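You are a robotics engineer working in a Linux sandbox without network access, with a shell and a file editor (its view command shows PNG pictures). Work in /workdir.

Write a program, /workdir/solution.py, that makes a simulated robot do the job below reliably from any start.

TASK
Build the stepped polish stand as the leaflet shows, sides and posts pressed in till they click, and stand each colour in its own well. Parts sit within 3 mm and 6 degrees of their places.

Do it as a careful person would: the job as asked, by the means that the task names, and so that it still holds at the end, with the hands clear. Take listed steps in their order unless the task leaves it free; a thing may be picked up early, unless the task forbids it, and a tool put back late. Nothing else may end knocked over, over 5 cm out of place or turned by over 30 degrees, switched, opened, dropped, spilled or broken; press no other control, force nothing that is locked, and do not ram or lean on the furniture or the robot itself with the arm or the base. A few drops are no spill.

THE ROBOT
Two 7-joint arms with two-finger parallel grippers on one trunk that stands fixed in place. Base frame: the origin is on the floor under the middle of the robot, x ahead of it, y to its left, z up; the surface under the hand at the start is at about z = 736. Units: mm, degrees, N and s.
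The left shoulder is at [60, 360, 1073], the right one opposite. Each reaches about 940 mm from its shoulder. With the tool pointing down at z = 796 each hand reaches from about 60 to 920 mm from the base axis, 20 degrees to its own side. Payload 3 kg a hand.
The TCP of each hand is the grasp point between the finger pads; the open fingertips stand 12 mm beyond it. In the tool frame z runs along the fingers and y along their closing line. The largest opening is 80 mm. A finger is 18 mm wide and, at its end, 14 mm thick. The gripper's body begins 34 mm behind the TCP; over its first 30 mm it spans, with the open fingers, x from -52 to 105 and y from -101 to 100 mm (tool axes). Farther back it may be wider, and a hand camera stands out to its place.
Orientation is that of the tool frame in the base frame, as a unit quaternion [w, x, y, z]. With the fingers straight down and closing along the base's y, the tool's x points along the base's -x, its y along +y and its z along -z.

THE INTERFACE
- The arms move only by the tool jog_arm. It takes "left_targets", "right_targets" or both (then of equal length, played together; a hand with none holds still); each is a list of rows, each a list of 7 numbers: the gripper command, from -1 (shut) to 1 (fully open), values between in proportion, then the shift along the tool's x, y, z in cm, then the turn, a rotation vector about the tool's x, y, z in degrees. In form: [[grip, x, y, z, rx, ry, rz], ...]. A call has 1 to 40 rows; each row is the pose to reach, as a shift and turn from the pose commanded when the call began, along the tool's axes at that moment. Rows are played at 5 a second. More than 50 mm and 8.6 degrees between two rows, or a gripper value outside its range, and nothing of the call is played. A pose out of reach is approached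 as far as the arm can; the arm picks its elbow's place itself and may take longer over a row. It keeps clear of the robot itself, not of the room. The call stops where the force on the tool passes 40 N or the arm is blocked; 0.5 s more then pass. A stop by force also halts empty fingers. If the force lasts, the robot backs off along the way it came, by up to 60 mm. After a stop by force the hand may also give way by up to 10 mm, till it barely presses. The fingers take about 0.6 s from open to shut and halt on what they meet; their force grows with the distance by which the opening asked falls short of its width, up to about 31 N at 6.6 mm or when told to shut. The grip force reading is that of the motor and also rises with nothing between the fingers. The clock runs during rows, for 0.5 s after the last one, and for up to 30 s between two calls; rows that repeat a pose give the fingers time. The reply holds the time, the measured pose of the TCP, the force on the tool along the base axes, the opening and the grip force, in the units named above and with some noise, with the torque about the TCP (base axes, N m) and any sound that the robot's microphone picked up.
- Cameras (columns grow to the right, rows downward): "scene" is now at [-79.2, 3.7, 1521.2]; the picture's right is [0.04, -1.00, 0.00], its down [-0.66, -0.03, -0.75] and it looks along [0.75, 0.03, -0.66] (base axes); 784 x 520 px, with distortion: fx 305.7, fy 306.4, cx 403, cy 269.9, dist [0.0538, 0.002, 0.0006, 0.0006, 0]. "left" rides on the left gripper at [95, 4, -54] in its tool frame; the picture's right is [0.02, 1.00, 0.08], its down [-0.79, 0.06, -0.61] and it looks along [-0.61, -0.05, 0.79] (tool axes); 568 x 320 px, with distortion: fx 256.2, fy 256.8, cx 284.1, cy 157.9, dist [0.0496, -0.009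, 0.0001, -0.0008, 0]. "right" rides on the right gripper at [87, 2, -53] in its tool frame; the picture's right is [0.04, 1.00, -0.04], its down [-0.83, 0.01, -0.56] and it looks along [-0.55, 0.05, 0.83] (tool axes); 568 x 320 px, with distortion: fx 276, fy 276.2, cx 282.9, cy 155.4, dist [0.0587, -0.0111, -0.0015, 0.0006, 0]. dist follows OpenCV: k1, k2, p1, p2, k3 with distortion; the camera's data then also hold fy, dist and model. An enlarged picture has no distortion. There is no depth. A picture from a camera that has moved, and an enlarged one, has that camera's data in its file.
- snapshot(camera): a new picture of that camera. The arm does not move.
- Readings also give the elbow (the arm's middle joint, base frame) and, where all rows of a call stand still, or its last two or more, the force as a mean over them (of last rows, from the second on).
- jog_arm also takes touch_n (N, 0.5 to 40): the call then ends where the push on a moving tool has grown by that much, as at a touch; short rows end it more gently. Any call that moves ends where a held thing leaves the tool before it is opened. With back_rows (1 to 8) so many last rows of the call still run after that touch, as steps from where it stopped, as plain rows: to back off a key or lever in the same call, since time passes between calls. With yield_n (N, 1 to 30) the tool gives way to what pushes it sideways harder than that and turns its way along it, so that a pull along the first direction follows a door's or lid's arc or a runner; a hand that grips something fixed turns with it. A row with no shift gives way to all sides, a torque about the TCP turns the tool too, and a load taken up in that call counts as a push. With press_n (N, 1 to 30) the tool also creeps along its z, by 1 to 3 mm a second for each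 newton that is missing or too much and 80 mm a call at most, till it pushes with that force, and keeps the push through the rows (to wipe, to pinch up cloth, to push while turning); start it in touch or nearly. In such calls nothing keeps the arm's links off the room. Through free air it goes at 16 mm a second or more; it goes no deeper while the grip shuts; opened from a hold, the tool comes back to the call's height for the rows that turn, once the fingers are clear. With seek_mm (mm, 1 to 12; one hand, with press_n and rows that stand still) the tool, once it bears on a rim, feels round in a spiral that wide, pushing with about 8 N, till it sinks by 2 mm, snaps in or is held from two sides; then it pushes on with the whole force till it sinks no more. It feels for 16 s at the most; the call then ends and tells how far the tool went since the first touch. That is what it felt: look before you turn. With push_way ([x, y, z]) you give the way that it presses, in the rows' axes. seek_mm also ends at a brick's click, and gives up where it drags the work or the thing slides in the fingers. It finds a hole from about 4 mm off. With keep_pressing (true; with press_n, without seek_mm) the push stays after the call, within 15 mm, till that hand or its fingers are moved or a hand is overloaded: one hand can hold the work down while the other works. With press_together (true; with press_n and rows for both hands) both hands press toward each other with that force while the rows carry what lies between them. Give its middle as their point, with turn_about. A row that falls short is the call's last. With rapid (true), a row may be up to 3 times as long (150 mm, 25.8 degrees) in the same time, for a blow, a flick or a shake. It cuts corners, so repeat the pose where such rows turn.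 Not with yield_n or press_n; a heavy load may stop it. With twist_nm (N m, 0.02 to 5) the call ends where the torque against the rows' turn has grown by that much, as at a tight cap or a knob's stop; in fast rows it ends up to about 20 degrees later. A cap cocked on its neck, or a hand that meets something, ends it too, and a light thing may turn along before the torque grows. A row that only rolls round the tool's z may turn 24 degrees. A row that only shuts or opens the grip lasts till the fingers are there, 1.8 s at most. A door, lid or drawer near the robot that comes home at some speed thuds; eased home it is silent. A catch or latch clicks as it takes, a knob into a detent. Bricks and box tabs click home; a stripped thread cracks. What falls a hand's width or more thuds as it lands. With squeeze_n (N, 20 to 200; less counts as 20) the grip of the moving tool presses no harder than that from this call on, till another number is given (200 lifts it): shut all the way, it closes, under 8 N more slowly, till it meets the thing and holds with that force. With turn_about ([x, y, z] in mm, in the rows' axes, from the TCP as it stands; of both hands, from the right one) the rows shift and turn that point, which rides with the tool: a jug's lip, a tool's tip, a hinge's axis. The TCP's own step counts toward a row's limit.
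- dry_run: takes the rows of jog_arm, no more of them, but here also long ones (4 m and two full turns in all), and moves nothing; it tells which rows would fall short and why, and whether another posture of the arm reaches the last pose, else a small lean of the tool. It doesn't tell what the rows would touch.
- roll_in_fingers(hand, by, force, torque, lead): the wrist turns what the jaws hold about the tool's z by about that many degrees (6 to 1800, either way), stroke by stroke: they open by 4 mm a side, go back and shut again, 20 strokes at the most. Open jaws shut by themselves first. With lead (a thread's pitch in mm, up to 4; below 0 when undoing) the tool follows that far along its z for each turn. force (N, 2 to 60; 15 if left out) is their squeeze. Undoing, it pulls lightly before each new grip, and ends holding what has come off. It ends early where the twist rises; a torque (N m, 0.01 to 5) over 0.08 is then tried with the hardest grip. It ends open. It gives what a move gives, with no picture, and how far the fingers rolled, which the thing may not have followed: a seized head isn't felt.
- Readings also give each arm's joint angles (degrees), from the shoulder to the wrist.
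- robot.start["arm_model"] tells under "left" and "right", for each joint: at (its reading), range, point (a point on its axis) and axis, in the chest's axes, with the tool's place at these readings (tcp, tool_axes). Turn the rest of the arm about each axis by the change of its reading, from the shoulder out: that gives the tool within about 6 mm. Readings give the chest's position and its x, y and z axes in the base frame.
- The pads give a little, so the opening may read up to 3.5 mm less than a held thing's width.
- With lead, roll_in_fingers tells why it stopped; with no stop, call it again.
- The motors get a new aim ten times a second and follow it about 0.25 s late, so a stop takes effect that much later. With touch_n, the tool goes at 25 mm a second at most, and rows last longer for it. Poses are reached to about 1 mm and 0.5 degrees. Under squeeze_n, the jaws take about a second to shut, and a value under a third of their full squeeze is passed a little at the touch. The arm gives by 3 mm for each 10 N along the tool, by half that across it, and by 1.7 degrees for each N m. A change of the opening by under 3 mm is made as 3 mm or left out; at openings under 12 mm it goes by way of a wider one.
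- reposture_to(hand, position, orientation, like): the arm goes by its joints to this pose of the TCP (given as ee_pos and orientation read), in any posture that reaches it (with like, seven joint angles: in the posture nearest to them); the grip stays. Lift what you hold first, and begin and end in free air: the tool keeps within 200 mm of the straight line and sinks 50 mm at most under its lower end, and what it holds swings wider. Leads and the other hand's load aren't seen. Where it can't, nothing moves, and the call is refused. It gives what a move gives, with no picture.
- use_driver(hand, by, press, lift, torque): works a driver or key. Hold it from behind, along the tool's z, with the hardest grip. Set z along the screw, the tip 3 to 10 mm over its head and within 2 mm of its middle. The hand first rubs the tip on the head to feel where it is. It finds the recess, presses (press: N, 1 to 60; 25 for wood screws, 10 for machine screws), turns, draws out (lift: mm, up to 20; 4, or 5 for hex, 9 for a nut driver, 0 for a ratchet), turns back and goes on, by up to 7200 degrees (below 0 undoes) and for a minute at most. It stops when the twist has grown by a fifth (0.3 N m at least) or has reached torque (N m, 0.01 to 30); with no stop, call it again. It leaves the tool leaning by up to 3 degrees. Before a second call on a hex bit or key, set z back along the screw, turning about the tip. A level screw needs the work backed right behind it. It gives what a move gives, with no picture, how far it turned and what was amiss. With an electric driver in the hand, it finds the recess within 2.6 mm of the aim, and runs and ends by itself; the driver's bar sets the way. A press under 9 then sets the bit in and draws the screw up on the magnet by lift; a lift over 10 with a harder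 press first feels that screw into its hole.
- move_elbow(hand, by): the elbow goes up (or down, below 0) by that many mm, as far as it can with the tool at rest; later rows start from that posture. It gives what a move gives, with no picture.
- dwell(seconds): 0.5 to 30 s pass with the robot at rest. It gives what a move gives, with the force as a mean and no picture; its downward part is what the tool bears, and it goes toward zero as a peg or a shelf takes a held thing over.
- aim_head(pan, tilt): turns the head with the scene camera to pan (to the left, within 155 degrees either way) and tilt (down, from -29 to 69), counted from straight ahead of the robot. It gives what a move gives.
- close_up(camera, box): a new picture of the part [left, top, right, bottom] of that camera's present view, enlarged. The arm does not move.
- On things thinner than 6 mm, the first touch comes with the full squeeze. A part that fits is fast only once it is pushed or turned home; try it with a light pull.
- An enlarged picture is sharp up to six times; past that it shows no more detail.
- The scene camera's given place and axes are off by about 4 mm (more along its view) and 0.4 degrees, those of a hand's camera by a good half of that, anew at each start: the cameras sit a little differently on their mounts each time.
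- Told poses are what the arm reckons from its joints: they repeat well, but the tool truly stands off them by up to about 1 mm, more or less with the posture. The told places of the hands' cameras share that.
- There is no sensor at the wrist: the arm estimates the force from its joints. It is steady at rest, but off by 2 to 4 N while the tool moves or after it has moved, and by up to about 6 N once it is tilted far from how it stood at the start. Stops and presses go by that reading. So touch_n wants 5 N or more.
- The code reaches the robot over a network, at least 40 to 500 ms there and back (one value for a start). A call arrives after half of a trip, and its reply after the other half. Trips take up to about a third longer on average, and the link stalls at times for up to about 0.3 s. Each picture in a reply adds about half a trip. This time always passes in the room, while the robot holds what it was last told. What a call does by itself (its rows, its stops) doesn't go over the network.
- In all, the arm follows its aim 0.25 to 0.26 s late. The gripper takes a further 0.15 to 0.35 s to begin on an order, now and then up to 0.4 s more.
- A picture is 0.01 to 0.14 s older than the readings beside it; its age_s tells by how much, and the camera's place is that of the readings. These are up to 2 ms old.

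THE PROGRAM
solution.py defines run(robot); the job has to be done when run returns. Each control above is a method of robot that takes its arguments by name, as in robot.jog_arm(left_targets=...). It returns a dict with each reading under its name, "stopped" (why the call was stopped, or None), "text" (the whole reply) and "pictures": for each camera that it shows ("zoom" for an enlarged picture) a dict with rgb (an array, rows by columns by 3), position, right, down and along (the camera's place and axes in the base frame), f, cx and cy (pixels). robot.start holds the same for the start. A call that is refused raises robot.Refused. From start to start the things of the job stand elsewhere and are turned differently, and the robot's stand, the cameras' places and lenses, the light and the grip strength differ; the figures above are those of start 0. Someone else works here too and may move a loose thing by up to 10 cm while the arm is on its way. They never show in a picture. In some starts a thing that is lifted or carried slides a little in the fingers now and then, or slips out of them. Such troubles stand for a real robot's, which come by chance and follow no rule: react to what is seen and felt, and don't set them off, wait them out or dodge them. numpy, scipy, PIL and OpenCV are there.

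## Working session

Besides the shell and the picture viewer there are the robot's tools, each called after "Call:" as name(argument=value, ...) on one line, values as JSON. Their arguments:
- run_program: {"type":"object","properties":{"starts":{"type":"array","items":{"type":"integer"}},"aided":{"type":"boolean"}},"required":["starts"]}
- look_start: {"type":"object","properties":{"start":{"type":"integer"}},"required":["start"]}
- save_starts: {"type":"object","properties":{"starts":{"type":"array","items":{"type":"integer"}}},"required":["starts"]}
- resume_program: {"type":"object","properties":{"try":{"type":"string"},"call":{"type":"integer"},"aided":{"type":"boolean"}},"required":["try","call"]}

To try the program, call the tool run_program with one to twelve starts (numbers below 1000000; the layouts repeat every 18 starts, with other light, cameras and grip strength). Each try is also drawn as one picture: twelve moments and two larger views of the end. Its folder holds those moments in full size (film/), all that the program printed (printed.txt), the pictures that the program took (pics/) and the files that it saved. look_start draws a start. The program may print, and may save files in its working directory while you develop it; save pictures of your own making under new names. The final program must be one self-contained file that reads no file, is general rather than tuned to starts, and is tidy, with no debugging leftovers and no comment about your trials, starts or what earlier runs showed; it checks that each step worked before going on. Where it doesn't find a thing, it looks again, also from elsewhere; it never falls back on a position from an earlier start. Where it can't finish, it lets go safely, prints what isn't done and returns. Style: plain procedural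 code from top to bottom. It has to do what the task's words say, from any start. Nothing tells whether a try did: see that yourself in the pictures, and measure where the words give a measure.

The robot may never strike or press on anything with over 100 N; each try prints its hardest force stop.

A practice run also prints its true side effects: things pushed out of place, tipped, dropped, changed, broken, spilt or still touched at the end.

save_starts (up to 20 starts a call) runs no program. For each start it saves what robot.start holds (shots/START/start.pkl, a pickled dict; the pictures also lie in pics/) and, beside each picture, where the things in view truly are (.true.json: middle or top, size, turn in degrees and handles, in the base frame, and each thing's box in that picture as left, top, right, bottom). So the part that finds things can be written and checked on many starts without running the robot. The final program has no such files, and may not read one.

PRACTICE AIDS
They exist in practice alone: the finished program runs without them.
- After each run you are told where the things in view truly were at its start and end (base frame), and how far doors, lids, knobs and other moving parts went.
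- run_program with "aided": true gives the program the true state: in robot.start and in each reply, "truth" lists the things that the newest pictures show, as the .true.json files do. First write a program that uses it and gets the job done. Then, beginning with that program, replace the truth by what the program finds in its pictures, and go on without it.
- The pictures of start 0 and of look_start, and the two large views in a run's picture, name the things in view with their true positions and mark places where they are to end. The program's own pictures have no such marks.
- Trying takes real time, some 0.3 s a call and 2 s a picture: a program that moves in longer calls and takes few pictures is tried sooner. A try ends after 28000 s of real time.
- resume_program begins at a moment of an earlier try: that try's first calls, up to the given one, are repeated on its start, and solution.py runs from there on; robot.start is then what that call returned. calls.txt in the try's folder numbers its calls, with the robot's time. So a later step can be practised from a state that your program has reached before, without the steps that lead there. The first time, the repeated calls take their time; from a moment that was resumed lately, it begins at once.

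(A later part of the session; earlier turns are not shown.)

```bash
cd /workdir/dev; cat t11.py | head -60
```

```text
from env import *
import env
def show(p):
    g=p.grasp
    return f"{p.part.kind[:4]}{'' if p.slot else '=>' if p.heir else '>'}:{g.hand[0]}{p.cost:.1f}"+('ds'[int(g.T[2,3]>76*job.scale-8)] if p.part.kind=='bottle' else f"/w{g.width:.0f}")+(f"[w{p.heir.width:.0f}{'s' if p.heir.seats else ''}]" if p.heir else '')
def fake_park(h): job.aim[h]=shift(SHOULDER[h]) @ turn(Z, job.pan + 10 * OWN_SIDE[h]) @ shift(490, 0, -10) @ DOWN
env.park=fake_park; env.in_reach=lambda h,P:len(P)<=40
def simulate(N):
    t=time.time(); n=0
    while len(stand())<=N and n<34:
        n+=1; t1=time.time()
        try: p=next_transfer()
        except Setback as e: print('FAIL',e,end=''); break
        print(show(p)+(f'({time.time()-t1:.0f}s)' if time.time()-t1>8 else ''),end=' ',flush=True); p.part.T=p.target; job.aim[p.grasp.hand]=p.way_out@p.target@p.put.spin@p.grasp.T; job.held=None
        if p.heir:
            fake_park(p.grasp.hand); job.aim[p.heir.hand]=p.target@p.heir.T; job.held=Record(**dict(vars(p.heir),part=p.part))
        elif p.part.kind=='bottle' and p.part.colour is None: p.part.colour=np.random.uniform(20,200,3)
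        if p.slot: p.slot.part=p.part; p.part.placed=True
    print(f' {time.time()-t:.0f}s',flush=True)
def prep():
    job.tried=[]; job.held=None; job.random=np.random.default_rng(0); job.floor=job.mat[2,3]-9; job.grasps={k:grasps_of(k) for k in KIT}
    for h in HANDS: fake_park(h)
if __name__=='__main__':
  N=int(sys.argv[1])
  for st in sys.argv[2:]:
    if st[0]=='f':
        vars(job).update(load(f"jobs/fall{st[1:]}.pkl")); prep(); print('==',st,[(p.kind,)+tuple(int(v) for v in step_between(job.mat,p.T)[:3])+(round(p.T[2,2],1),) for p in job.new],end=' ')
    else:
        vars(job).update(load(f"jobs/job{st}.pkl")); job.mat=job.base.T; prep(); print('==',st,round(xya(job.base.T)[3]),end=' ')
        job.steps=leaflet_steps(); job.slots=sum(job.steps,[])
        rng=np.random.default_rng(int(st)); C=rng.uniform(20,200,(12,3))
        for x,c in zip(job.slots[8:],C): x.colour=c
        for x,c in zip(loose(['bottle']),rng.permutation(C)): x.colour=c
    simulate(N)
```

```bash
cd /workdir/dev && export OMP_NUM_THREADS=1 && (timeout 500 python3 t11.py 20 0 2 4 6 8 10 12 14 16 > /tmp/p0.txt 2>&1 &) ; timeout 500 python3 t11.py 20 1 3 5 7 9 11 13 15 17 > /tmp/p1.txt 2>&1; sleep 20; cat /tmp/p0.txt /tmp/p1.txt | awk '{print $1,$2,NF,$(NF-1),$NF}'; grep -c FAIL /tmp/p0.txt /tmp/p1.txt
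```

```text
== 0 25 bott:r1.2d 41s
== 2 24 bott:r1.2d 42s
== 4 26 bott:r1.3d 43s
== 6 27 bott:r1.4d 41s
== 8 24 bott:l1.9d 37s
== 10 28 bott:r1.6d 46s
== 12 26 bott:r1.3d 45s
== 14 27 bott:r1.2d 44s
== 16 25 bott:r1.1d 31s
== 1 25 bott:r1.4d 45s
== 3 26 bott:r1.0d 47s
== 5 24 bott:r1.1d 38s
== 7 26 bott:r1.2d 47s
== 9 25 bott:r1.3d 38s
== 11 28 bott:r1.3d 47s
== 13 26 bott:r1.3d 41s
== 15 26 bott:r1.1d 36s
== 17 26 bott:r1.1d 41s
/tmp/p0.txt:0
/tmp/p1.txt:0
```

Call:
run_program(starts=[630,631,632,633,634,635,636,637,638,639,640,641], aided=false)

```text
start 630: the program ran to its end; ended at 975 s after 583 calls; force stops 0; side effects: none; picture: runs/042_start630/film.png
truly, at the start (base frame, mm): header sign middle [829.0, 291.0, 768.0], turned 92.0 degrees; bottle ledge middle [613.0, 293.0, 750.0], turned 83.0 degrees; black tester bottle middle [692.0, -127.0, 779.0], turned 102.0 degrees; beige tester bottle middle [729.0, -305.0, 779.0], turned -9.0 degrees; pink tester bottle middle [607.0, -124.0, 779.0], turned -77.0 degrees; red tester bottle middle [729.0, -114.0, 779.0], turned 50.0 degrees; bottle ledge middle [692.0, 281.0, 750.0], turned 90.0 degrees; teal tester bottle middle [671.0, -259.0, 779.0], turned -120.0 degrees; yellow tester bottle middle [676.0, -311.0, 779.0], turned -32.0 degrees; blue tester bottle middle [638.0, -289.0, 779.0], turned 62.0 degrees; purple tester bottle middle [733.0, -254.0, 779.0], turned 60.0 degrees; bottle ledge middle [768.0, 280.0, 750.0], turned 97.0 degrees; green tester bottle middle [723.0, -176.0, 779.0], turned 109.0 degrees; white tester bottle middle [634.0, -240.0, 779.0], turned -39.0 degrees; brown tester bottle middle [676.0, -172.0, 779.0], turned -115.0 degrees; orange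 tester bottle middle [638.0, -194.0, 779.0], turned 77.0 degrees
truly, at the end (base frame, mm): header sign middle [820.0, 39.0, 931.0], turned 92.0 degrees; bottle ledge middle [694.0, 34.0, 781.0], turned 93.0 degrees; black tester bottle middle [691.0, 92.0, 814.0], turned 58.0 degrees; beige tester bottle middle [693.0, 54.0, 814.0], turned -9.0 degrees; pink tester bottle middle [695.0, 15.0, 814.0], turned -61.0 degrees; red tester bottle middle [697.0, -24.0, 814.0], turned 26.0 degrees; bottle ledge middle [738.0, 36.0, 809.0], turned 92.0 degrees; teal tester bottle middle [735.0, 95.0, 842.0], turned -121.0 degrees; yellow tester bottle middle [737.0, 55.0, 842.0], turned -107.0 degrees; blue tester bottle middle [739.0, 16.0, 842.0], turned 16.0 degrees; purple tester bottle middle [740.0, -23.0, 842.0], turned 137.0 degrees; bottle ledge middle [782.0, 37.0, 837.0], turned 92.0 degrees; green tester bottle middle [779.0, 95.0, 870.0], turned -24.0 degrees; white tester bottle middle [781.0, 56.0, 870.0], turned -6.0 degrees; brown tester bottle middle [783.0, 17.0, 870.0], turned 114.0 degrees; orange tester bottle middle [785.0, -22.0, 870.0], turned 107.0 degrees

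start 631: the program ran to its end; ended at 1826 s after 907 calls; force stops 0; side effects: none; picture: runs/042_start631/film.png
truly, at the start (base frame, mm): header sign middle [869.0, 101.0, 779.0], turned 78.0 degrees; bottle ledge middle [652.0, 158.0, 760.0], turned 88.0 degrees; green tester bottle middle [625.0, -265.0, 790.0], turned -153.0 degrees; beige tester bottle middle [625.0, -418.0, 790.0], turned 72.0 degrees; pink tester bottle middle [643.0, -311.0, 790.0], turned -8.0 degrees; red tester bottle middle [614.0, -488.0, 790.0], turned 142.0 degrees; bottle ledge middle [722.0, 119.0, 760.0], turned 77.0 degrees; blue tester bottle middle [593.0, -387.0, 790.0], turned 17.0 degrees; teal tester bottle middle [537.0, -387.0, 790.0], turned -123.0 degrees; black tester bottle middle [550.0, -482.0, 790.0], turned -150.0 degrees; orange tester bottle middle [537.0, -347.0, 790.0], turned -27.0 degrees; bottle ledge middle [791.0, 123.0, 760.0], turned 73.0 degrees; purple tester bottle middle [633.0, -360.0, 790.0], turned 11.0 degrees; white tester bottle middle [596.0, -319.0, 790.0], turned -103.0 degrees; brown tester bottle middle [563.0, -257.0, 790.0], turned 176.0 degrees; yellow tester bottle middle [528.0, -443.0, 790.0], turned 26.0 degrees
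truly, at the end (base frame, mm): header sign middle [792.0, -150.0, 949.0], turned 78.0 degrees; bottle ledge middle [664.0, -122.0, 793.0], turned 77.0 degrees; green tester bottle middle [677.0, -62.0, 827.0], turned 117.0 degrees; beige tester bottle middle [465.0, -326.0, 759.0], turned 87.0 degrees; pink tester bottle middle [660.0, -141.0, 827.0], turned -101.0 degrees; red tester bottle middle [651.0, -181.0, 827.0], turned 113.0 degrees; bottle ledge middle [708.0, -132.0, 822.0], turned 77.0 degrees; blue tester bottle middle [721.0, -73.0, 856.0], turned 94.0 degrees; teal tester bottle middle [712.0, -112.0, 856.0], turned 166.0 degrees; black tester bottle middle [704.0, -152.0, 856.0], turned 165.0 degrees; orange tester bottle middle [695.0, -192.0, 856.0], turned -86.0 degrees; bottle ledge middle [753.0, -142.0, 851.0], turned 77.0 degrees; purple tester bottle middle [766.0, -83.0, 885.0], turned -163.0 degrees; white tester bottle middle [757.0, -122.0, 885.0], turned 121.0 degrees; brown tester bottle middle [748.0, -162.0, 885.0], turned -170.0 degrees; yellow tester bottle middle [739.0, -201.0, 885.0], turned -48.0 degrees
Setback: the bottle is not in the fingers
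Setback: the bottle is not in the fingers
Setback: no way was found to fetch the bottle 2 of the bottom ledge
Setback: the bottle is not in the fingers
Setback: no way was found to fetch the bottle 2 of the bottom ledge
Setback: no way was found to fetch the bottle 2 of the bottom ledge
Setback: no way was found to fetch the bottle 2 of the bottom ledge
Setback: no way was found to fetch the bottle 2 of the bottom ledge
Setback: no way was found to fetch the bottle 2 of the bottom ledge
Setback: no way was found to fetch the bottle 2 of the bottom ledge
Setback: no way was found to fetch the bottle 2 of the bottom ledge
Setback: no way was found to fetch the bottle 2 of the bottom ledge
Setback: no way was found to fetch the bottle 2 of the bottom ledge
Setback: no way was found to fetch the bottle 2 of the bottom ledge
Setback: no way was found to fetch the bottle 2 of the bottom ledge
Setback: no way was found to fetch the bottle 2 of the bottom ledge
Setback: no way was found to fetch the bottle 2 of the bottom ledge
Setback: no way was found to fetch the bottle 2 of the bottom ledge
Not done: the bottle 2 of the bottom ledge

start 632: the program ran to its end; ended at 1076 s after 578 calls; force stops 0; side effects: none; picture: runs/042_start632/film.png
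truly, at the start (base frame, mm): header sign middle [805.0, 313.0, 777.0], turned 93.0 degrees; bottle ledge middle [580.0, 303.0, 758.0], turned 79.0 degrees; black tester bottle middle [695.0, -92.0, 787.0], turned 92.0 degrees; beige tester bottle middle [712.0, -249.0, 787.0], turned 110.0 degrees; pink tester bottle middle [650.0, -308.0, 787.0], turned -92.0 degrees; red tester bottle middle [734.0, -293.0, 787.0], turned 67.0 degrees; bottle ledge middle [658.0, 284.0, 758.0], turned 86.0 degrees; teal tester bottle middle [643.0, -105.0, 787.0], turned 132.0 degrees; yellow tester bottle middle [607.0, -174.0, 787.0], turned 174.0 degrees; blue tester bottle middle [648.0, -160.0, 787.0], turned -126.0 degrees; purple tester bottle middle [596.0, -217.0, 787.0], turned -74.0 degrees; bottle ledge middle [731.0, 331.0, 758.0], turned 94.0 degrees; green tester bottle middle [699.0, -177.0, 787.0], turned 107.0 degrees; white tester bottle middle [624.0, -278.0, 787.0], turned -61.0 degrees; brown tester bottle middle [587.0, -99.0, 787.0], turned 157.0 degrees; orange tester bottle middle [650.0, -237.0, 787.0], turned 14.0 degrees
truly, at the end (base frame, mm): header sign middle [797.0, 57.0, 943.0], turned 93.0 degrees; bottle ledge middle [669.0, 50.0, 790.0], turned 93.0 degrees; black tester bottle middle [667.0, 110.0, 824.0], turned 3.0 degrees; beige tester bottle middle [669.0, 70.0, 824.0], turned 25.0 degrees; pink tester bottle middle [671.0, 31.0, 824.0], turned -45.0 degrees; red tester bottle middle [673.0, -9.0, 824.0], turned 56.0 degrees; bottle ledge middle [714.0, 52.0, 819.0], turned 93.0 degrees; teal tester bottle middle [712.0, 113.0, 852.0], turned 164.0 degrees; yellow tester bottle middle [714.0, 73.0, 852.0], turned 127.0 degrees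; blue tester bottle middle [715.0, 33.0, 852.0], turned 116.0 degrees; purple tester bottle middle [717.0, -7.0, 852.0], turned -105.0 degrees; bottle ledge middle [759.0, 55.0, 847.0], turned 93.0 degrees; green tester bottle middle [756.0, 114.0, 881.0], turned -30.0 degrees; white tester bottle middle [758.0, 76.0, 881.0], turned 0.0 degrees; brown tester bottle middle [760.0, 35.0, 881.0], turned -96.0 degrees; orange tester bottle middle [762.0, -4.0, 881.0], turned -32.0 degrees

start 633: the program ran to its end; ended at 1013 s after 547 calls; force stops 0; side effects: none; picture: runs/042_start633/film.png
truly, at the start (base frame, mm): header sign middle [814.0, 322.0, 780.0], turned 93.0 degrees; bottle ledge middle [576.0, 316.0, 760.0], turned 94.0 degrees; white tester bottle middle [707.0, -314.0, 791.0], turned -57.0 degrees; beige tester bottle middle [708.0, -114.0, 791.0], turned -177.0 degrees; pink tester bottle middle [593.0, -327.0, 791.0], turned -27.0 degrees; red tester bottle middle [599.0, -213.0, 791.0], turned 81.0 degrees; bottle ledge middle [646.0, 308.0, 760.0], turned 96.0 degrees; black tester bottle middle [589.0, -277.0, 791.0], turned -72.0 degrees; blue tester bottle middle [582.0, -118.0, 791.0], turned -139.0 degrees; teal tester bottle middle [659.0, -172.0, 791.0], turned -171.0 degrees; orange tester bottle middle [733.0, -261.0, 791.0], turned -164.0 degrees; bottle ledge middle [744.0, 293.0, 760.0], turned 77.0 degrees; purple tester bottle middle [704.0, -211.0, 791.0], turned -113.0 degrees; yellow tester bottle middle [675.0, -273.0, 791.0], turned 51.0 degrees; brown tester bottle middle [660.0, -335.0, 791.0], turned -4.0 degrees; green tester bottle middle [669.0, -131.0, 791.0], turned 178.0 degrees
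truly, at the end (base frame, mm): header sign middle [808.0, 52.0, 955.0], turned 94.0 degrees; bottle ledge middle [720.0, 46.0, 824.0], turned 94.0 degrees; white tester bottle middle [671.0, 106.0, 829.0], turned -111.0 degrees; beige tester bottle middle [673.0, 65.0, 829.0], turned 128.0 degrees; pink tester bottle middle [675.0, 22.0, 829.0], turned -68.0 degrees; red tester bottle middle [678.0, -18.0, 829.0], turned 39.0 degrees; bottle ledge middle [768.0, 50.0, 854.0], turned -86.0 degrees; black tester bottle middle [717.0, 108.0, 859.0], turned 169.0 degrees; blue tester bottle middle [719.0, 67.0, 859.0], turned -46.0 degrees; teal tester bottle middle [721.0, 26.0, 859.0], turned -151.0 degrees; orange tester bottle middle [725.0, -17.0, 859.0], turned 152.0 degrees; bottle ledge middle [674.0, 43.0, 794.0], turned 94.0 degrees; purple tester bottle middle [763.0, 112.0, 889.0], turned 98.0 degrees; yellow tester bottle middle [766.0, 71.0, 889.0], turned 11.0 degrees; brown tester bottle middle [769.0, 28.0, 889.0], turned -75.0 degrees; green tester bottle middle [772.0, -13.0, 889.0], turned -136.0 degrees

start 634: the program ran to its end; ended at 1299 s after 722 calls; force stops 0; side effects: none; picture: runs/042_start634/film.png
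truly, at the start (base frame, mm): header sign middle [847.0, 140.0, 771.0], turned 82.0 degrees; bottle ledge middle [621.0, 161.0, 753.0], turned 99.0 degrees; white tester bottle middle [615.0, -267.0, 782.0], turned 154.0 degrees; beige tester bottle middle [664.0, -256.0, 782.0], turned -36.0 degrees; pink tester bottle middle [578.0, -243.0, 782.0], turned 117.0 degrees; red tester bottle middle [648.0, -457.0, 782.0], turned -60.0 degrees; bottle ledge middle [703.0, 173.0, 753.0], turned 86.0 degrees; green tester bottle middle [547.0, -295.0, 782.0], turned -173.0 degrees; black tester bottle middle [557.0, -351.0, 782.0], turned 178.0 degrees; yellow tester bottle middle [614.0, -411.0, 782.0], turned -50.0 degrees; purple tester bottle middle [543.0, -428.0, 782.0], turned -131.0 degrees; bottle ledge middle [777.0, 165.0, 753.0], turned 79.0 degrees; orange tester bottle middle [654.0, -384.0, 782.0], turned 18.0 degrees; teal tester bottle middle [626.0, -310.0, 782.0], turned -75.0 degrees; brown tester bottle middle [614.0, -365.0, 782.0], turned 119.0 degrees; blue tester bottle middle [678.0, -317.0, 782.0], turned 111.0 degrees
truly, at the end (base frame, mm): header sign middle [790.0, -108.0, 937.0], turned 82.0 degrees; bottle ledge middle [664.0, -91.0, 785.0], turned 82.0 degrees; white tester bottle middle [672.0, -32.0, 818.0], turned 49.0 degrees; beige tester bottle middle [666.0, -71.0, 818.0], turned -82.0 degrees; pink tester bottle middle [661.0, -111.0, 818.0], turned 27.0 degrees; red tester bottle middle [656.0, -150.0, 818.0], turned -66.0 degrees; bottle ledge middle [708.0, -98.0, 813.0], turned 82.0 degrees; green tester bottle middle [716.0, -39.0, 846.0], turned -157.0 degrees; black tester bottle middle [711.0, -78.0, 846.0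], turned 120.0 degrees; yellow tester bottle middle [706.0, -117.0, 846.0], turned -21.0 degrees; purple tester bottle middle [700.0, -157.0, 846.0], turned 154.0 degrees; bottle ledge middle [752.0, -103.0, 841.0], turned 82.0 degrees; orange tester bottle middle [760.0, -43.0, 875.0], turned -114.0 degrees; teal tester bottle middle [754.0, -83.0, 875.0], turned 180.0 degrees; brown tester bottle middle [750.0, -122.0, 875.0], turned -60.0 degrees; blue tester bottle middle [745.0, -161.0, 875.0], turned 20.0 degrees
Setback: the side is not in the fingers

start 635: the program ran to its end; ended at 496 s after 249 calls; force stops 0; side effects: polish shelf is still touched; picture: runs/042_start635/film.png
truly, at the start (base frame, mm): header sign middle [799.0, 323.0, 774.0], turned 86.0 degrees; bottle ledge middle [579.0, 306.0, 754.0], turned 101.0 degrees; green tester bottle middle [595.0, -230.0, 785.0], turned -64.0 degrees; beige tester bottle middle [587.0, -173.0, 785.0], turned 88.0 degrees; pink tester bottle middle [649.0, -289.0, 785.0], turned -100.0 degrees; red tester bottle middle [722.0, -218.0, 785.0], turned 62.0 degrees; bottle ledge middle [647.0, 311.0, 754.0], turned 101.0 degrees; blue tester bottle middle [597.0, -294.0, 785.0], turned 74.0 degrees; teal tester bottle middle [654.0, -247.0, 785.0], turned -134.0 degrees; black tester bottle middle [634.0, -180.0, 785.0], turned -149.0 degrees; orange tester bottle middle [717.0, -288.0, 785.0], turned 23.0 degrees; bottle ledge middle [745.0, 307.0, 754.0], turned 87.0 degrees; purple tester bottle middle [598.0, -97.0, 785.0], turned -5.0 degrees; white tester bottle middle [648.0, -95.0, 785.0], turned -6.0 degrees; brown tester bottle middle [718.0, -158.0, 785.0],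 turned -102.0 degrees; yellow tester bottle middle [730.0, -107.0, 785.0], turned 66.0 degrees
truly, at the end (base frame, mm): header sign middle [807.0, 58.0, 945.0], turned 92.0 degrees; bottle ledge middle [579.0, 306.0, 754.0], turned 101.0 degrees; green tester bottle middle [595.0, -230.0, 785.0], turned -64.0 degrees; beige tester bottle middle [587.0, -173.0, 785.0], turned 88.0 degrees; pink tester bottle middle [649.0, -289.0, 785.0], turned -100.0 degrees; red tester bottle middle [722.0, -218.0, 785.0], turned 62.0 degrees; bottle ledge middle [647.0, 311.0, 754.0], turned 101.0 degrees; blue tester bottle middle [597.0, -294.0, 785.0], turned 74.0 degrees; teal tester bottle middle [654.0, -247.0, 785.0], turned -134.0 degrees; black tester bottle middle [635.0, -180.0, 785.0], turned -149.0 degrees; orange tester bottle middle [717.0, -288.0, 785.0], turned 23.0 degrees; bottle ledge middle [532.0, 485.0, 1055.0], turned -165.0 degrees; purple tester bottle middle [598.0, -97.0, 785.0], turned -5.0 degrees; white tester bottle middle [649.0, -95.0, 785.0], turned -6.0 degrees; brown tester bottle middle [719.0, -158.0, 785.0], turned -102.0 degrees; yellow tester bottle middle [730.0, -107.0, 785.0], turned 66.0 degrees
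Setback: no way was found to fetch the bottom ledge
Setback: no way was found to fetch the bottom ledge
Setback: no way was found to fetch the bottom ledge
Setback: no way was found to fetch the bottom ledge
Setback: no way was found to fetch the bottom ledge
Setback: no way was found to fetch the bottom ledge
Setback: no way was found to fetch the bottom ledge
Setback: no way was found to fetch the bottom ledge
Setback: no way was found to fetch the bottom ledge
Setback: no way was found to fetch the bottom ledge
Setback: no way was found to fetch the bottom ledge
Setback: no way was found to fetch the bottom ledge
Setback: no way was found to fetch the bottom ledge
Setback: no way was found to fetch the bottom ledge
Setback: no way was found to fetch the bottom ledge
Setback: no way was found to fetch the bottom ledge
Setback: no way was found to fetch the bottom ledge
Setback: no way was found to fetch the bottom ledge
Setback: no way was found to fetch the bottom ledge
Not done: the bottom ledge
Not done: the middle ledge
Not done: the top ledge
Not done: the bottle 1 of the top ledge
Not done: the bottle 2 of the top ledge
Not done: the bottle 3 of the top ledge
Not done: the bottle 4 of the top ledge
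Not done: the bottle 1 of the middle ledge
Not done: the bottle 2 of the middle ledge
Not done: the bottle 3 of the middle ledge
Not done: the bottle 4 of the middle ledge
Not done: the bottle 1 of the bottom ledge
Not done: the bottle 2 of the bottom ledge
Not done: the bottle 3 of the bottom ledge
Not done: the bottle 4 of the bottom ledge

start 636: the program ran to its end; ended at 1243 s after 767 calls; force stops 0; side effects: none; picture: runs/042_start636/film.png
truly, at the start (base frame, mm): header sign middle [885.0, 84.0, 766.0], turned 77.0 degrees; bottle ledge middle [665.0, 148.0, 747.0], turned -110.0 degrees; black tester bottle middle [576.0, -265.0, 777.0], turned 151.0 degrees; beige tester bottle middle [678.0, -353.0, 777.0], turned -138.0 degrees; pink tester bottle middle [602.0, -400.0, 777.0], turned 62.0 degrees; red tester bottle middle [538.0, -335.0, 777.0], turned -151.0 degrees; bottle ledge middle [751.0, 122.0, 747.0], turned 78.0 degrees; white tester bottle middle [625.0, -267.0, 777.0], turned -83.0 degrees; orange tester bottle middle [663.0, -401.0, 777.0], turned -93.0 degrees; blue tester bottle middle [610.0, -361.0, 777.0], turned -139.0 degrees; teal tester bottle middle [560.0, -384.0, 777.0], turned 59.0 degrees; bottle ledge middle [809.0, 79.0, 747.0], turned 72.0 degrees; green tester bottle middle [585.0, -484.0, 777.0], turned 141.0 degrees; purple tester bottle middle [518.0, -484.0, 777.0], turned 164.0 degrees; brown tester bottle middle [693.0, -307.0, 777.0], turned -48.0 degrees; yellow tester bottle middle [655.0, -482.0, 777.0], turned 91.0 degrees
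truly, at the end (base frame, mm): header sign middle [805.0, -163.0, 935.0], turned 77.0 degrees; bottle ledge middle [678.0, -135.0, 780.0], turned -103.0 degrees; black tester bottle middle [692.0, -76.0, 813.0], turned -26.0 degrees; beige tester bottle middle [683.0, -115.0, 813.0], turned 136.0 degrees; pink tester bottle middle [674.0, -155.0, 813.0], turned -31.0 degrees; red tester bottle middle [665.0, -194.0, 813.0], turned 150.0 degrees; bottle ledge middle [723.0, -145.0, 808.0], turned -103.0 degrees; white tester bottle middle [735.0, -86.0, 842.0], turned 104.0 degrees; orange tester bottle middle [728.0, -126.0, 842.0], turned 149.0 degrees; blue tester bottle middle [718.0, -165.0, 842.0], turned 96.0 degrees; teal tester bottle middle [710.0, -205.0, 842.0], turned -28.0 degrees; bottle ledge middle [767.0, -155.0, 837.0], turned 77.0 degrees; green tester bottle middle [780.0, -96.0, 871.0], turned 37.0 degrees; purple tester bottle middle [771.0, -136.0, 871.0], turned 95.0 degrees; brown tester bottle middle [761.0, -175.0, 871.0], turned -150.0 degrees; yellow tester bottle middle [753.0, -215.0, 871.0], turned 34.0 degrees
Setback: the ledge is not in the fingers

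start 637: the program ran to its end; ended at 1207 s after 584 calls; force stops 0; side effects: none; picture: runs/042_start637/film.png
truly, at the start (base frame, mm): header sign middle [745.0, 444.0, 775.0], turned 102.0 degrees; bottle ledge middle [534.0, 386.0, 756.0], turned 107.0 degrees; purple tester bottle middle [678.0, 16.0, 786.0], turned -62.0 degrees; beige tester bottle middle [760.0, -124.0, 786.0], turned 55.0 degrees; pink tester bottle middle [763.0, -188.0, 786.0], turned -13.0 degrees; red tester bottle middle [620.0, -122.0, 786.0], turned -148.0 degrees; bottle ledge middle [600.0, 425.0, 756.0], turned -75.0 degrees; black tester bottle middle [724.0, 4.0, 786.0], turned 105.0 degrees; orange tester bottle middle [673.0, -72.0, 786.0], turned -101.0 degrees; blue tester bottle middle [702.0, -113.0, 786.0], turned 172.0 degrees; green tester bottle middle [628.0, -57.0, 786.0], turned 178.0 degrees; bottle ledge middle [681.0, 404.0, 756.0], turned 107.0 degrees; white tester bottle middle [603.0, -14.0, 786.0], turned -102.0 degrees; yellow tester bottle middle [685.0, -181.0, 786.0], turned -2.0 degrees; brown tester bottle middle [650.0, -221.0, 786.0], turned 12.0 degrees; teal tester bottle middle [716.0, -40.0, 786.0], turned 163.0 degrees
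truly, at the end (base frame, mm): header sign middle [781.0, 186.0, 944.0], turned 102.0 degrees; bottle ledge middle [742.0, 177.0, 847.0], turned 102.0 degrees; purple tester bottle middle [642.0, 218.0, 823.0], turned -139.0 degrees; beige tester bottle middle [650.0, 179.0, 823.0], turned 111.0 degrees; pink tester bottle middle [658.0, 140.0, 823.0], turned -49.0 degrees; red tester bottle middle [667.0, 101.0, 823.0], turned -178.0 degrees; bottle ledge middle [654.0, 159.0, 789.0], turned -78.0 degrees; black tester bottle middle [685.0, 227.0, 852.0], turned 104.0 degrees; orange tester bottle middle [694.0, 187.0, 852.0], turned -40.0 degrees; blue tester bottle middle [703.0, 148.0, 852.0], turned 125.0 degrees; green tester bottle middle [711.0, 108.0, 852.0], turned 118.0 degrees; bottle ledge middle [698.0, 167.0, 818.0], turned 102.0 degrees; white tester bottle middle [730.0, 237.0, 880.0], turned -9.0 degrees; yellow tester bottle middle [738.0, 197.0, 880.0], turned -109.0 degrees; brown tester bottle middle [747.0, 158.0, 880.0], turned -64.0 degrees; teal tester bottle middle [755.0, 118.0, 880.0], turned 50.0 degrees

start 638: the program ran to its end; ended at 996 s after 563 calls; force stops 0; side effects: none; picture: runs/042_start638/film.png
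truly, at the start (base frame, mm): header sign middle [586.0, 645.0, 768.0], turned 121.0 degrees; bottle ledge middle [417.0, 528.0, 749.0], turned -59.0 degrees; green tester bottle middle [708.0, 253.0, 778.0], turned 165.0 degrees; beige tester bottle middle [772.0, 149.0, 778.0], turned -25.0 degrees; pink tester bottle middle [786.0, 96.0, 778.0], turned 164.0 degrees; red tester bottle middle [658.0, 163.0, 778.0], turned 25.0 degrees; bottle ledge middle [473.0, 571.0, 749.0], turned 118.0 degrees; blue tester bottle middle [699.0, 45.0, 778.0], turned -51.0 degrees; teal tester bottle middle [602.0, 184.0, 778.0], turned -100.0 degrees; black tester bottle middle [662.0, 96.0, 778.0], turned -167.0 degrees; orange tester bottle middle [741.0, 39.0, 778.0], turned 62.0 degrees; bottle ledge middle [523.0, 620.0, 749.0], turned 127.0 degrees; purple tester bottle middle [623.0, 121.0, 778.0], turned 136.0 degrees; white tester bottle middle [702.0, 108.0, 778.0], turned 176.0 degrees; brown tester bottle middle [639.0, 210.0, 778.0], turned 153.0 degrees; yellow tester bottle middle [745.0, 193.0, 778.0], turned 162.0 degrees
truly, at the end (base frame, mm): header sign middle [699.0, 421.0, 931.0], turned 121.0 degrees; bottle ledge middle [667.0, 400.0, 837.0], turned -59.0 degrees; green tester bottle middle [563.0, 406.0, 813.0], turned 110.0 degrees; beige tester bottle middle [583.0, 373.0, 813.0], turned 52.0 degrees; pink tester bottle middle [603.0, 340.0, 813.0], turned -165.0 degrees; red tester bottle middle [623.0, 307.0, 813.0], turned 120.0 degrees; bottle ledge middle [592.0, 356.0, 781.0], turned 121.0 degrees; blue tester bottle middle [600.0, 429.0, 841.0], turned -2.0 degrees; teal tester bottle middle [619.0, 395.0, 841.0], turned -9.0 degrees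; black tester bottle middle [640.0, 362.0, 841.0], turned -165.0 degrees; orange tester bottle middle [659.0, 328.0, 841.0], turned 108.0 degrees; bottle ledge middle [629.0, 378.0, 809.0], turned 121.0 degrees; purple tester bottle middle [636.0, 451.0, 869.0], turned 165.0 degrees; white tester bottle middle [657.0, 418.0, 869.0], turned -49.0 degrees; brown tester bottle middle [676.0, 384.0, 869.0], turned -60.0 degrees; yellow tester bottle middle [696.0, 350.0, 869.0], turned 114.0 degrees

start 639: the program ran to its end; ended at 944 s after 577 calls; force stops 0; side effects: none; picture: runs/042_start639/film.png
truly, at the start (base frame, mm): header sign middle [853.0, 164.0, 780.0], turned 83.0 degrees; bottle ledge middle [621.0, 203.0, 761.0], turned 82.0 degrees; black tester bottle middle [599.0, -441.0, 791.0], turned -31.0 degrees; beige tester bottle middle [621.0, -376.0, 791.0], turned -20.0 degrees; pink tester bottle middle [581.0, -282.0, 791.0], turned 78.0 degrees; red tester bottle middle [647.0, -442.0, 791.0], turned -87.0 degrees; bottle ledge middle [688.0, 177.0, 761.0], turned 73.0 degrees; teal tester bottle middle [556.0, -225.0, 791.0], turned -125.0 degrees; yellow tester bottle middle [693.0, -233.0, 791.0], turned 66.0 degrees; blue tester bottle middle [633.0, -295.0, 791.0], turned -99.0 degrees; purple tester bottle middle [621.0, -251.0, 791.0], turned -129.0 degrees; bottle ledge middle [792.0, 175.0, 761.0], turned 85.0 degrees; green tester bottle middle [673.0, -277.0, 791.0], turned 76.0 degrees; white tester bottle middle [660.0, -358.0, 791.0], turned -125.0 degrees; brown tester bottle middle [567.0, -406.0, 791.0], turned -175.0 degrees; orange tester bottle middle [566.0, -343.0, 791.0], turned 109.0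 degrees
truly, at the end (base frame, mm): header sign middle [801.0, -91.0, 948.0], turned 83.0 degrees; bottle ledge middle [672.0, -74.0, 794.0], turned 83.0 degrees; black tester bottle middle [680.0, -14.0, 828.0], turned -92.0 degrees; beige tester bottle middle [675.0, -54.0, 828.0], turned 9.0 degrees; pink tester bottle middle [670.0, -94.0, 828.0], turned 3.0 degrees; red tester bottle middle [664.0, -134.0, 828.0], turned -117.0 degrees; bottle ledge middle [717.0, -81.0, 823.0], turned 83.0 degrees; teal tester bottle middle [725.0, -21.0, 856.0], turned -81.0 degrees; yellow tester bottle middle [720.0, -62.0, 856.0], turned -24.0 degrees; blue tester bottle middle [715.0, -101.0, 856.0], turned 151.0 degrees; purple tester bottle middle [710.0, -141.0, 856.0], turned 140.0 degrees; bottle ledge middle [763.0, -87.0, 852.0], turned 83.0 degrees; green tester bottle middle [771.0, -27.0, 885.0], turned -51.0 degrees; white tester bottle middle [766.0, -66.0, 885.0], turned 80.0 degrees; brown tester bottle middle [761.0, -106.0, 885.0], turned 140.0 degrees; orange tester bottle middle [755.0, -147.0, 885.0], turned 47.0 degrees

start 640: the program ran to its end; ended at 1275 s after 697 calls; force stops 0; side effects: none; picture: runs/042_start640/film.png
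truly, at the start (base frame, mm): header sign middle [782.0, 460.0, 775.0], turned 103.0 degrees; bottle ledge middle [547.0, 429.0, 755.0], turned 96.0 degrees; blue tester bottle middle [760.0, -47.0, 785.0], turned -80.0 degrees; beige tester bottle middle [763.0, -164.0, 785.0], turned -88.0 degrees; pink tester bottle middle [676.0, -195.0, 785.0], turned 111.0 degrees; red tester bottle middle [646.0, -77.0, 785.0], turned 75.0 degrees; bottle ledge middle [630.0, 443.0, 755.0], turned 106.0 degrees; black tester bottle middle [775.0, -99.0, 785.0], turned 87.0 degrees; white tester bottle middle [643.0, 6.0, 785.0], turned -115.0 degrees; orange tester bottle middle [725.0, -145.0, 785.0], turned -97.0 degrees; teal tester bottle middle [677.0, -131.0, 785.0], turned -148.0 degrees; bottle ledge middle [702.0, 458.0, 755.0], turned 110.0 degrees; yellow tester bottle middle [813.0, -152.0, 785.0], turned 31.0 degrees; purple tester bottle middle [710.0, -63.0, 785.0], turned 115.0 degrees; brown tester bottle middle [782.0, 26.0, 785.0], turned -19.0 degrees; green tester bottle middle [723.0, 19.0, 785.0], turned -173.0 degrees
truly, at the end (base frame, mm): header sign middle [823.0, 195.0, 948.0], turned 103.0 degrees; bottle ledge middle [784.0, 186.0, 848.0], turned -77.0 degrees; blue tester bottle middle [679.0, 226.0, 823.0], turned -38.0 degrees; beige tester bottle middle [689.0, 185.0, 823.0], turned -119.0 degrees; pink tester bottle middle [699.0, 145.0, 823.0], turned 72.0 degrees; red tester bottle middle [708.0, 105.0, 823.0], turned 44.0 degrees; bottle ledge middle [693.0, 165.0, 789.0], turned 104.0 degrees; black tester bottle middle [724.0, 236.0, 853.0], turned 134.0 degrees; white tester bottle middle [735.0, 195.0, 853.0], turned 6.0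 degrees; orange tester bottle middle [744.0, 155.0, 853.0], turned 171.0 degrees; teal tester bottle middle [753.0, 115.0, 853.0], turned -74.0 degrees; bottle ledge middle [739.0, 175.0, 818.0], turned 104.0 degrees; yellow tester bottle middle [771.0, 246.0, 883.0], turned 168.0 degrees; purple tester bottle middle [779.0, 206.0, 883.0], turned 146.0 degrees; brown tester bottle middle [789.0, 165.0, 883.0], turned -19.0 degrees; green tester bottle middle [799.0, 126.0, 883.0], turned 125.0 degrees

start 641: the program ran to its end; ended at 1211 s after 700 calls; force stops 0; side effects: none; picture: runs/042_start641/film.png
truly, at the start (base frame, mm): header sign middle [778.0, 471.0, 770.0], turned 104.0 degrees; bottle ledge middle [554.0, 399.0, 751.0], turned 94.0 degrees; green tester bottle middle [703.0, -37.0, 781.0], turned 175.0 degrees; beige tester bottle middle [697.0, -209.0, 781.0], turned -10.0 degrees; pink tester bottle middle [800.0, -84.0, 781.0], turned -80.0 degrees; red tester bottle middle [665.0, -85.0, 781.0], turned -24.0 degrees; bottle ledge middle [624.0, 428.0, 751.0], turned 99.0 degrees; blue tester bottle middle [729.0, -138.0, 781.0], turned -15.0 degrees; teal tester bottle middle [771.0, 1.0, 781.0], turned 35.0 degrees; black tester bottle middle [791.0, -166.0, 781.0], turned 153.0 degrees; orange tester bottle middle [657.0, 3.0, 781.0], turned -40.0 degrees; bottle ledge middle [703.0, 439.0, 751.0], turned 91.0 degrees; purple tester bottle middle [692.0, -120.0, 781.0], turned -19.0 degrees; white tester bottle middle [739.0, -198.0, 781.0], turned 175.0 degrees; brown tester bottle middle [715.0, 28.0, 781.0], turned 1.0 degrees; yellow tester bottle middle [775.0, -42.0, 781.0], turned -171.0 degrees
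truly, at the end (base frame, mm): header sign middle [820.0, 205.0, 944.0], turned 104.0 degrees; bottle ledge middle [781.0, 197.0, 844.0], turned -76.0 degrees; green tester bottle middle [675.0, 236.0, 819.0], turned -109.0 degrees; beige tester bottle middle [685.0, 196.0, 819.0], turned -72.0 degrees; pink tester bottle middle [695.0, 156.0, 819.0], turned -71.0 degrees; red tester bottle middle [705.0, 116.0, 819.0], turned -39.0 degrees; bottle ledge middle [735.0, 185.0, 814.0], turned 104.0 degrees; blue tester bottle middle [720.0, 246.0, 849.0], turned 12.0 degrees; teal tester bottle middle [730.0, 205.0, 849.0], turned 103.0 degrees; black tester bottle middle [740.0, 166.0, 849.0], turned 138.0 degrees; orange tester bottle middle [750.0, 124.0, 849.0], turned 77.0 degrees; bottle ledge middle [690.0, 175.0, 784.0], turned 104.0 degrees; purple tester bottle middle [766.0, 258.0, 878.0], turned 5.0 degrees; white tester bottle middle [776.0, 217.0, 878.0], turned -129.0 degrees; brown tester bottle middle [786.0, 177.0, 878.0], turned 40.0 degrees; yellow tester bottle middle [796.0, 137.0, 878.0], turned -92.0 degrees
Setback: the bottle is not in the fingers
Setback: the bottle is not in the fingers
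```

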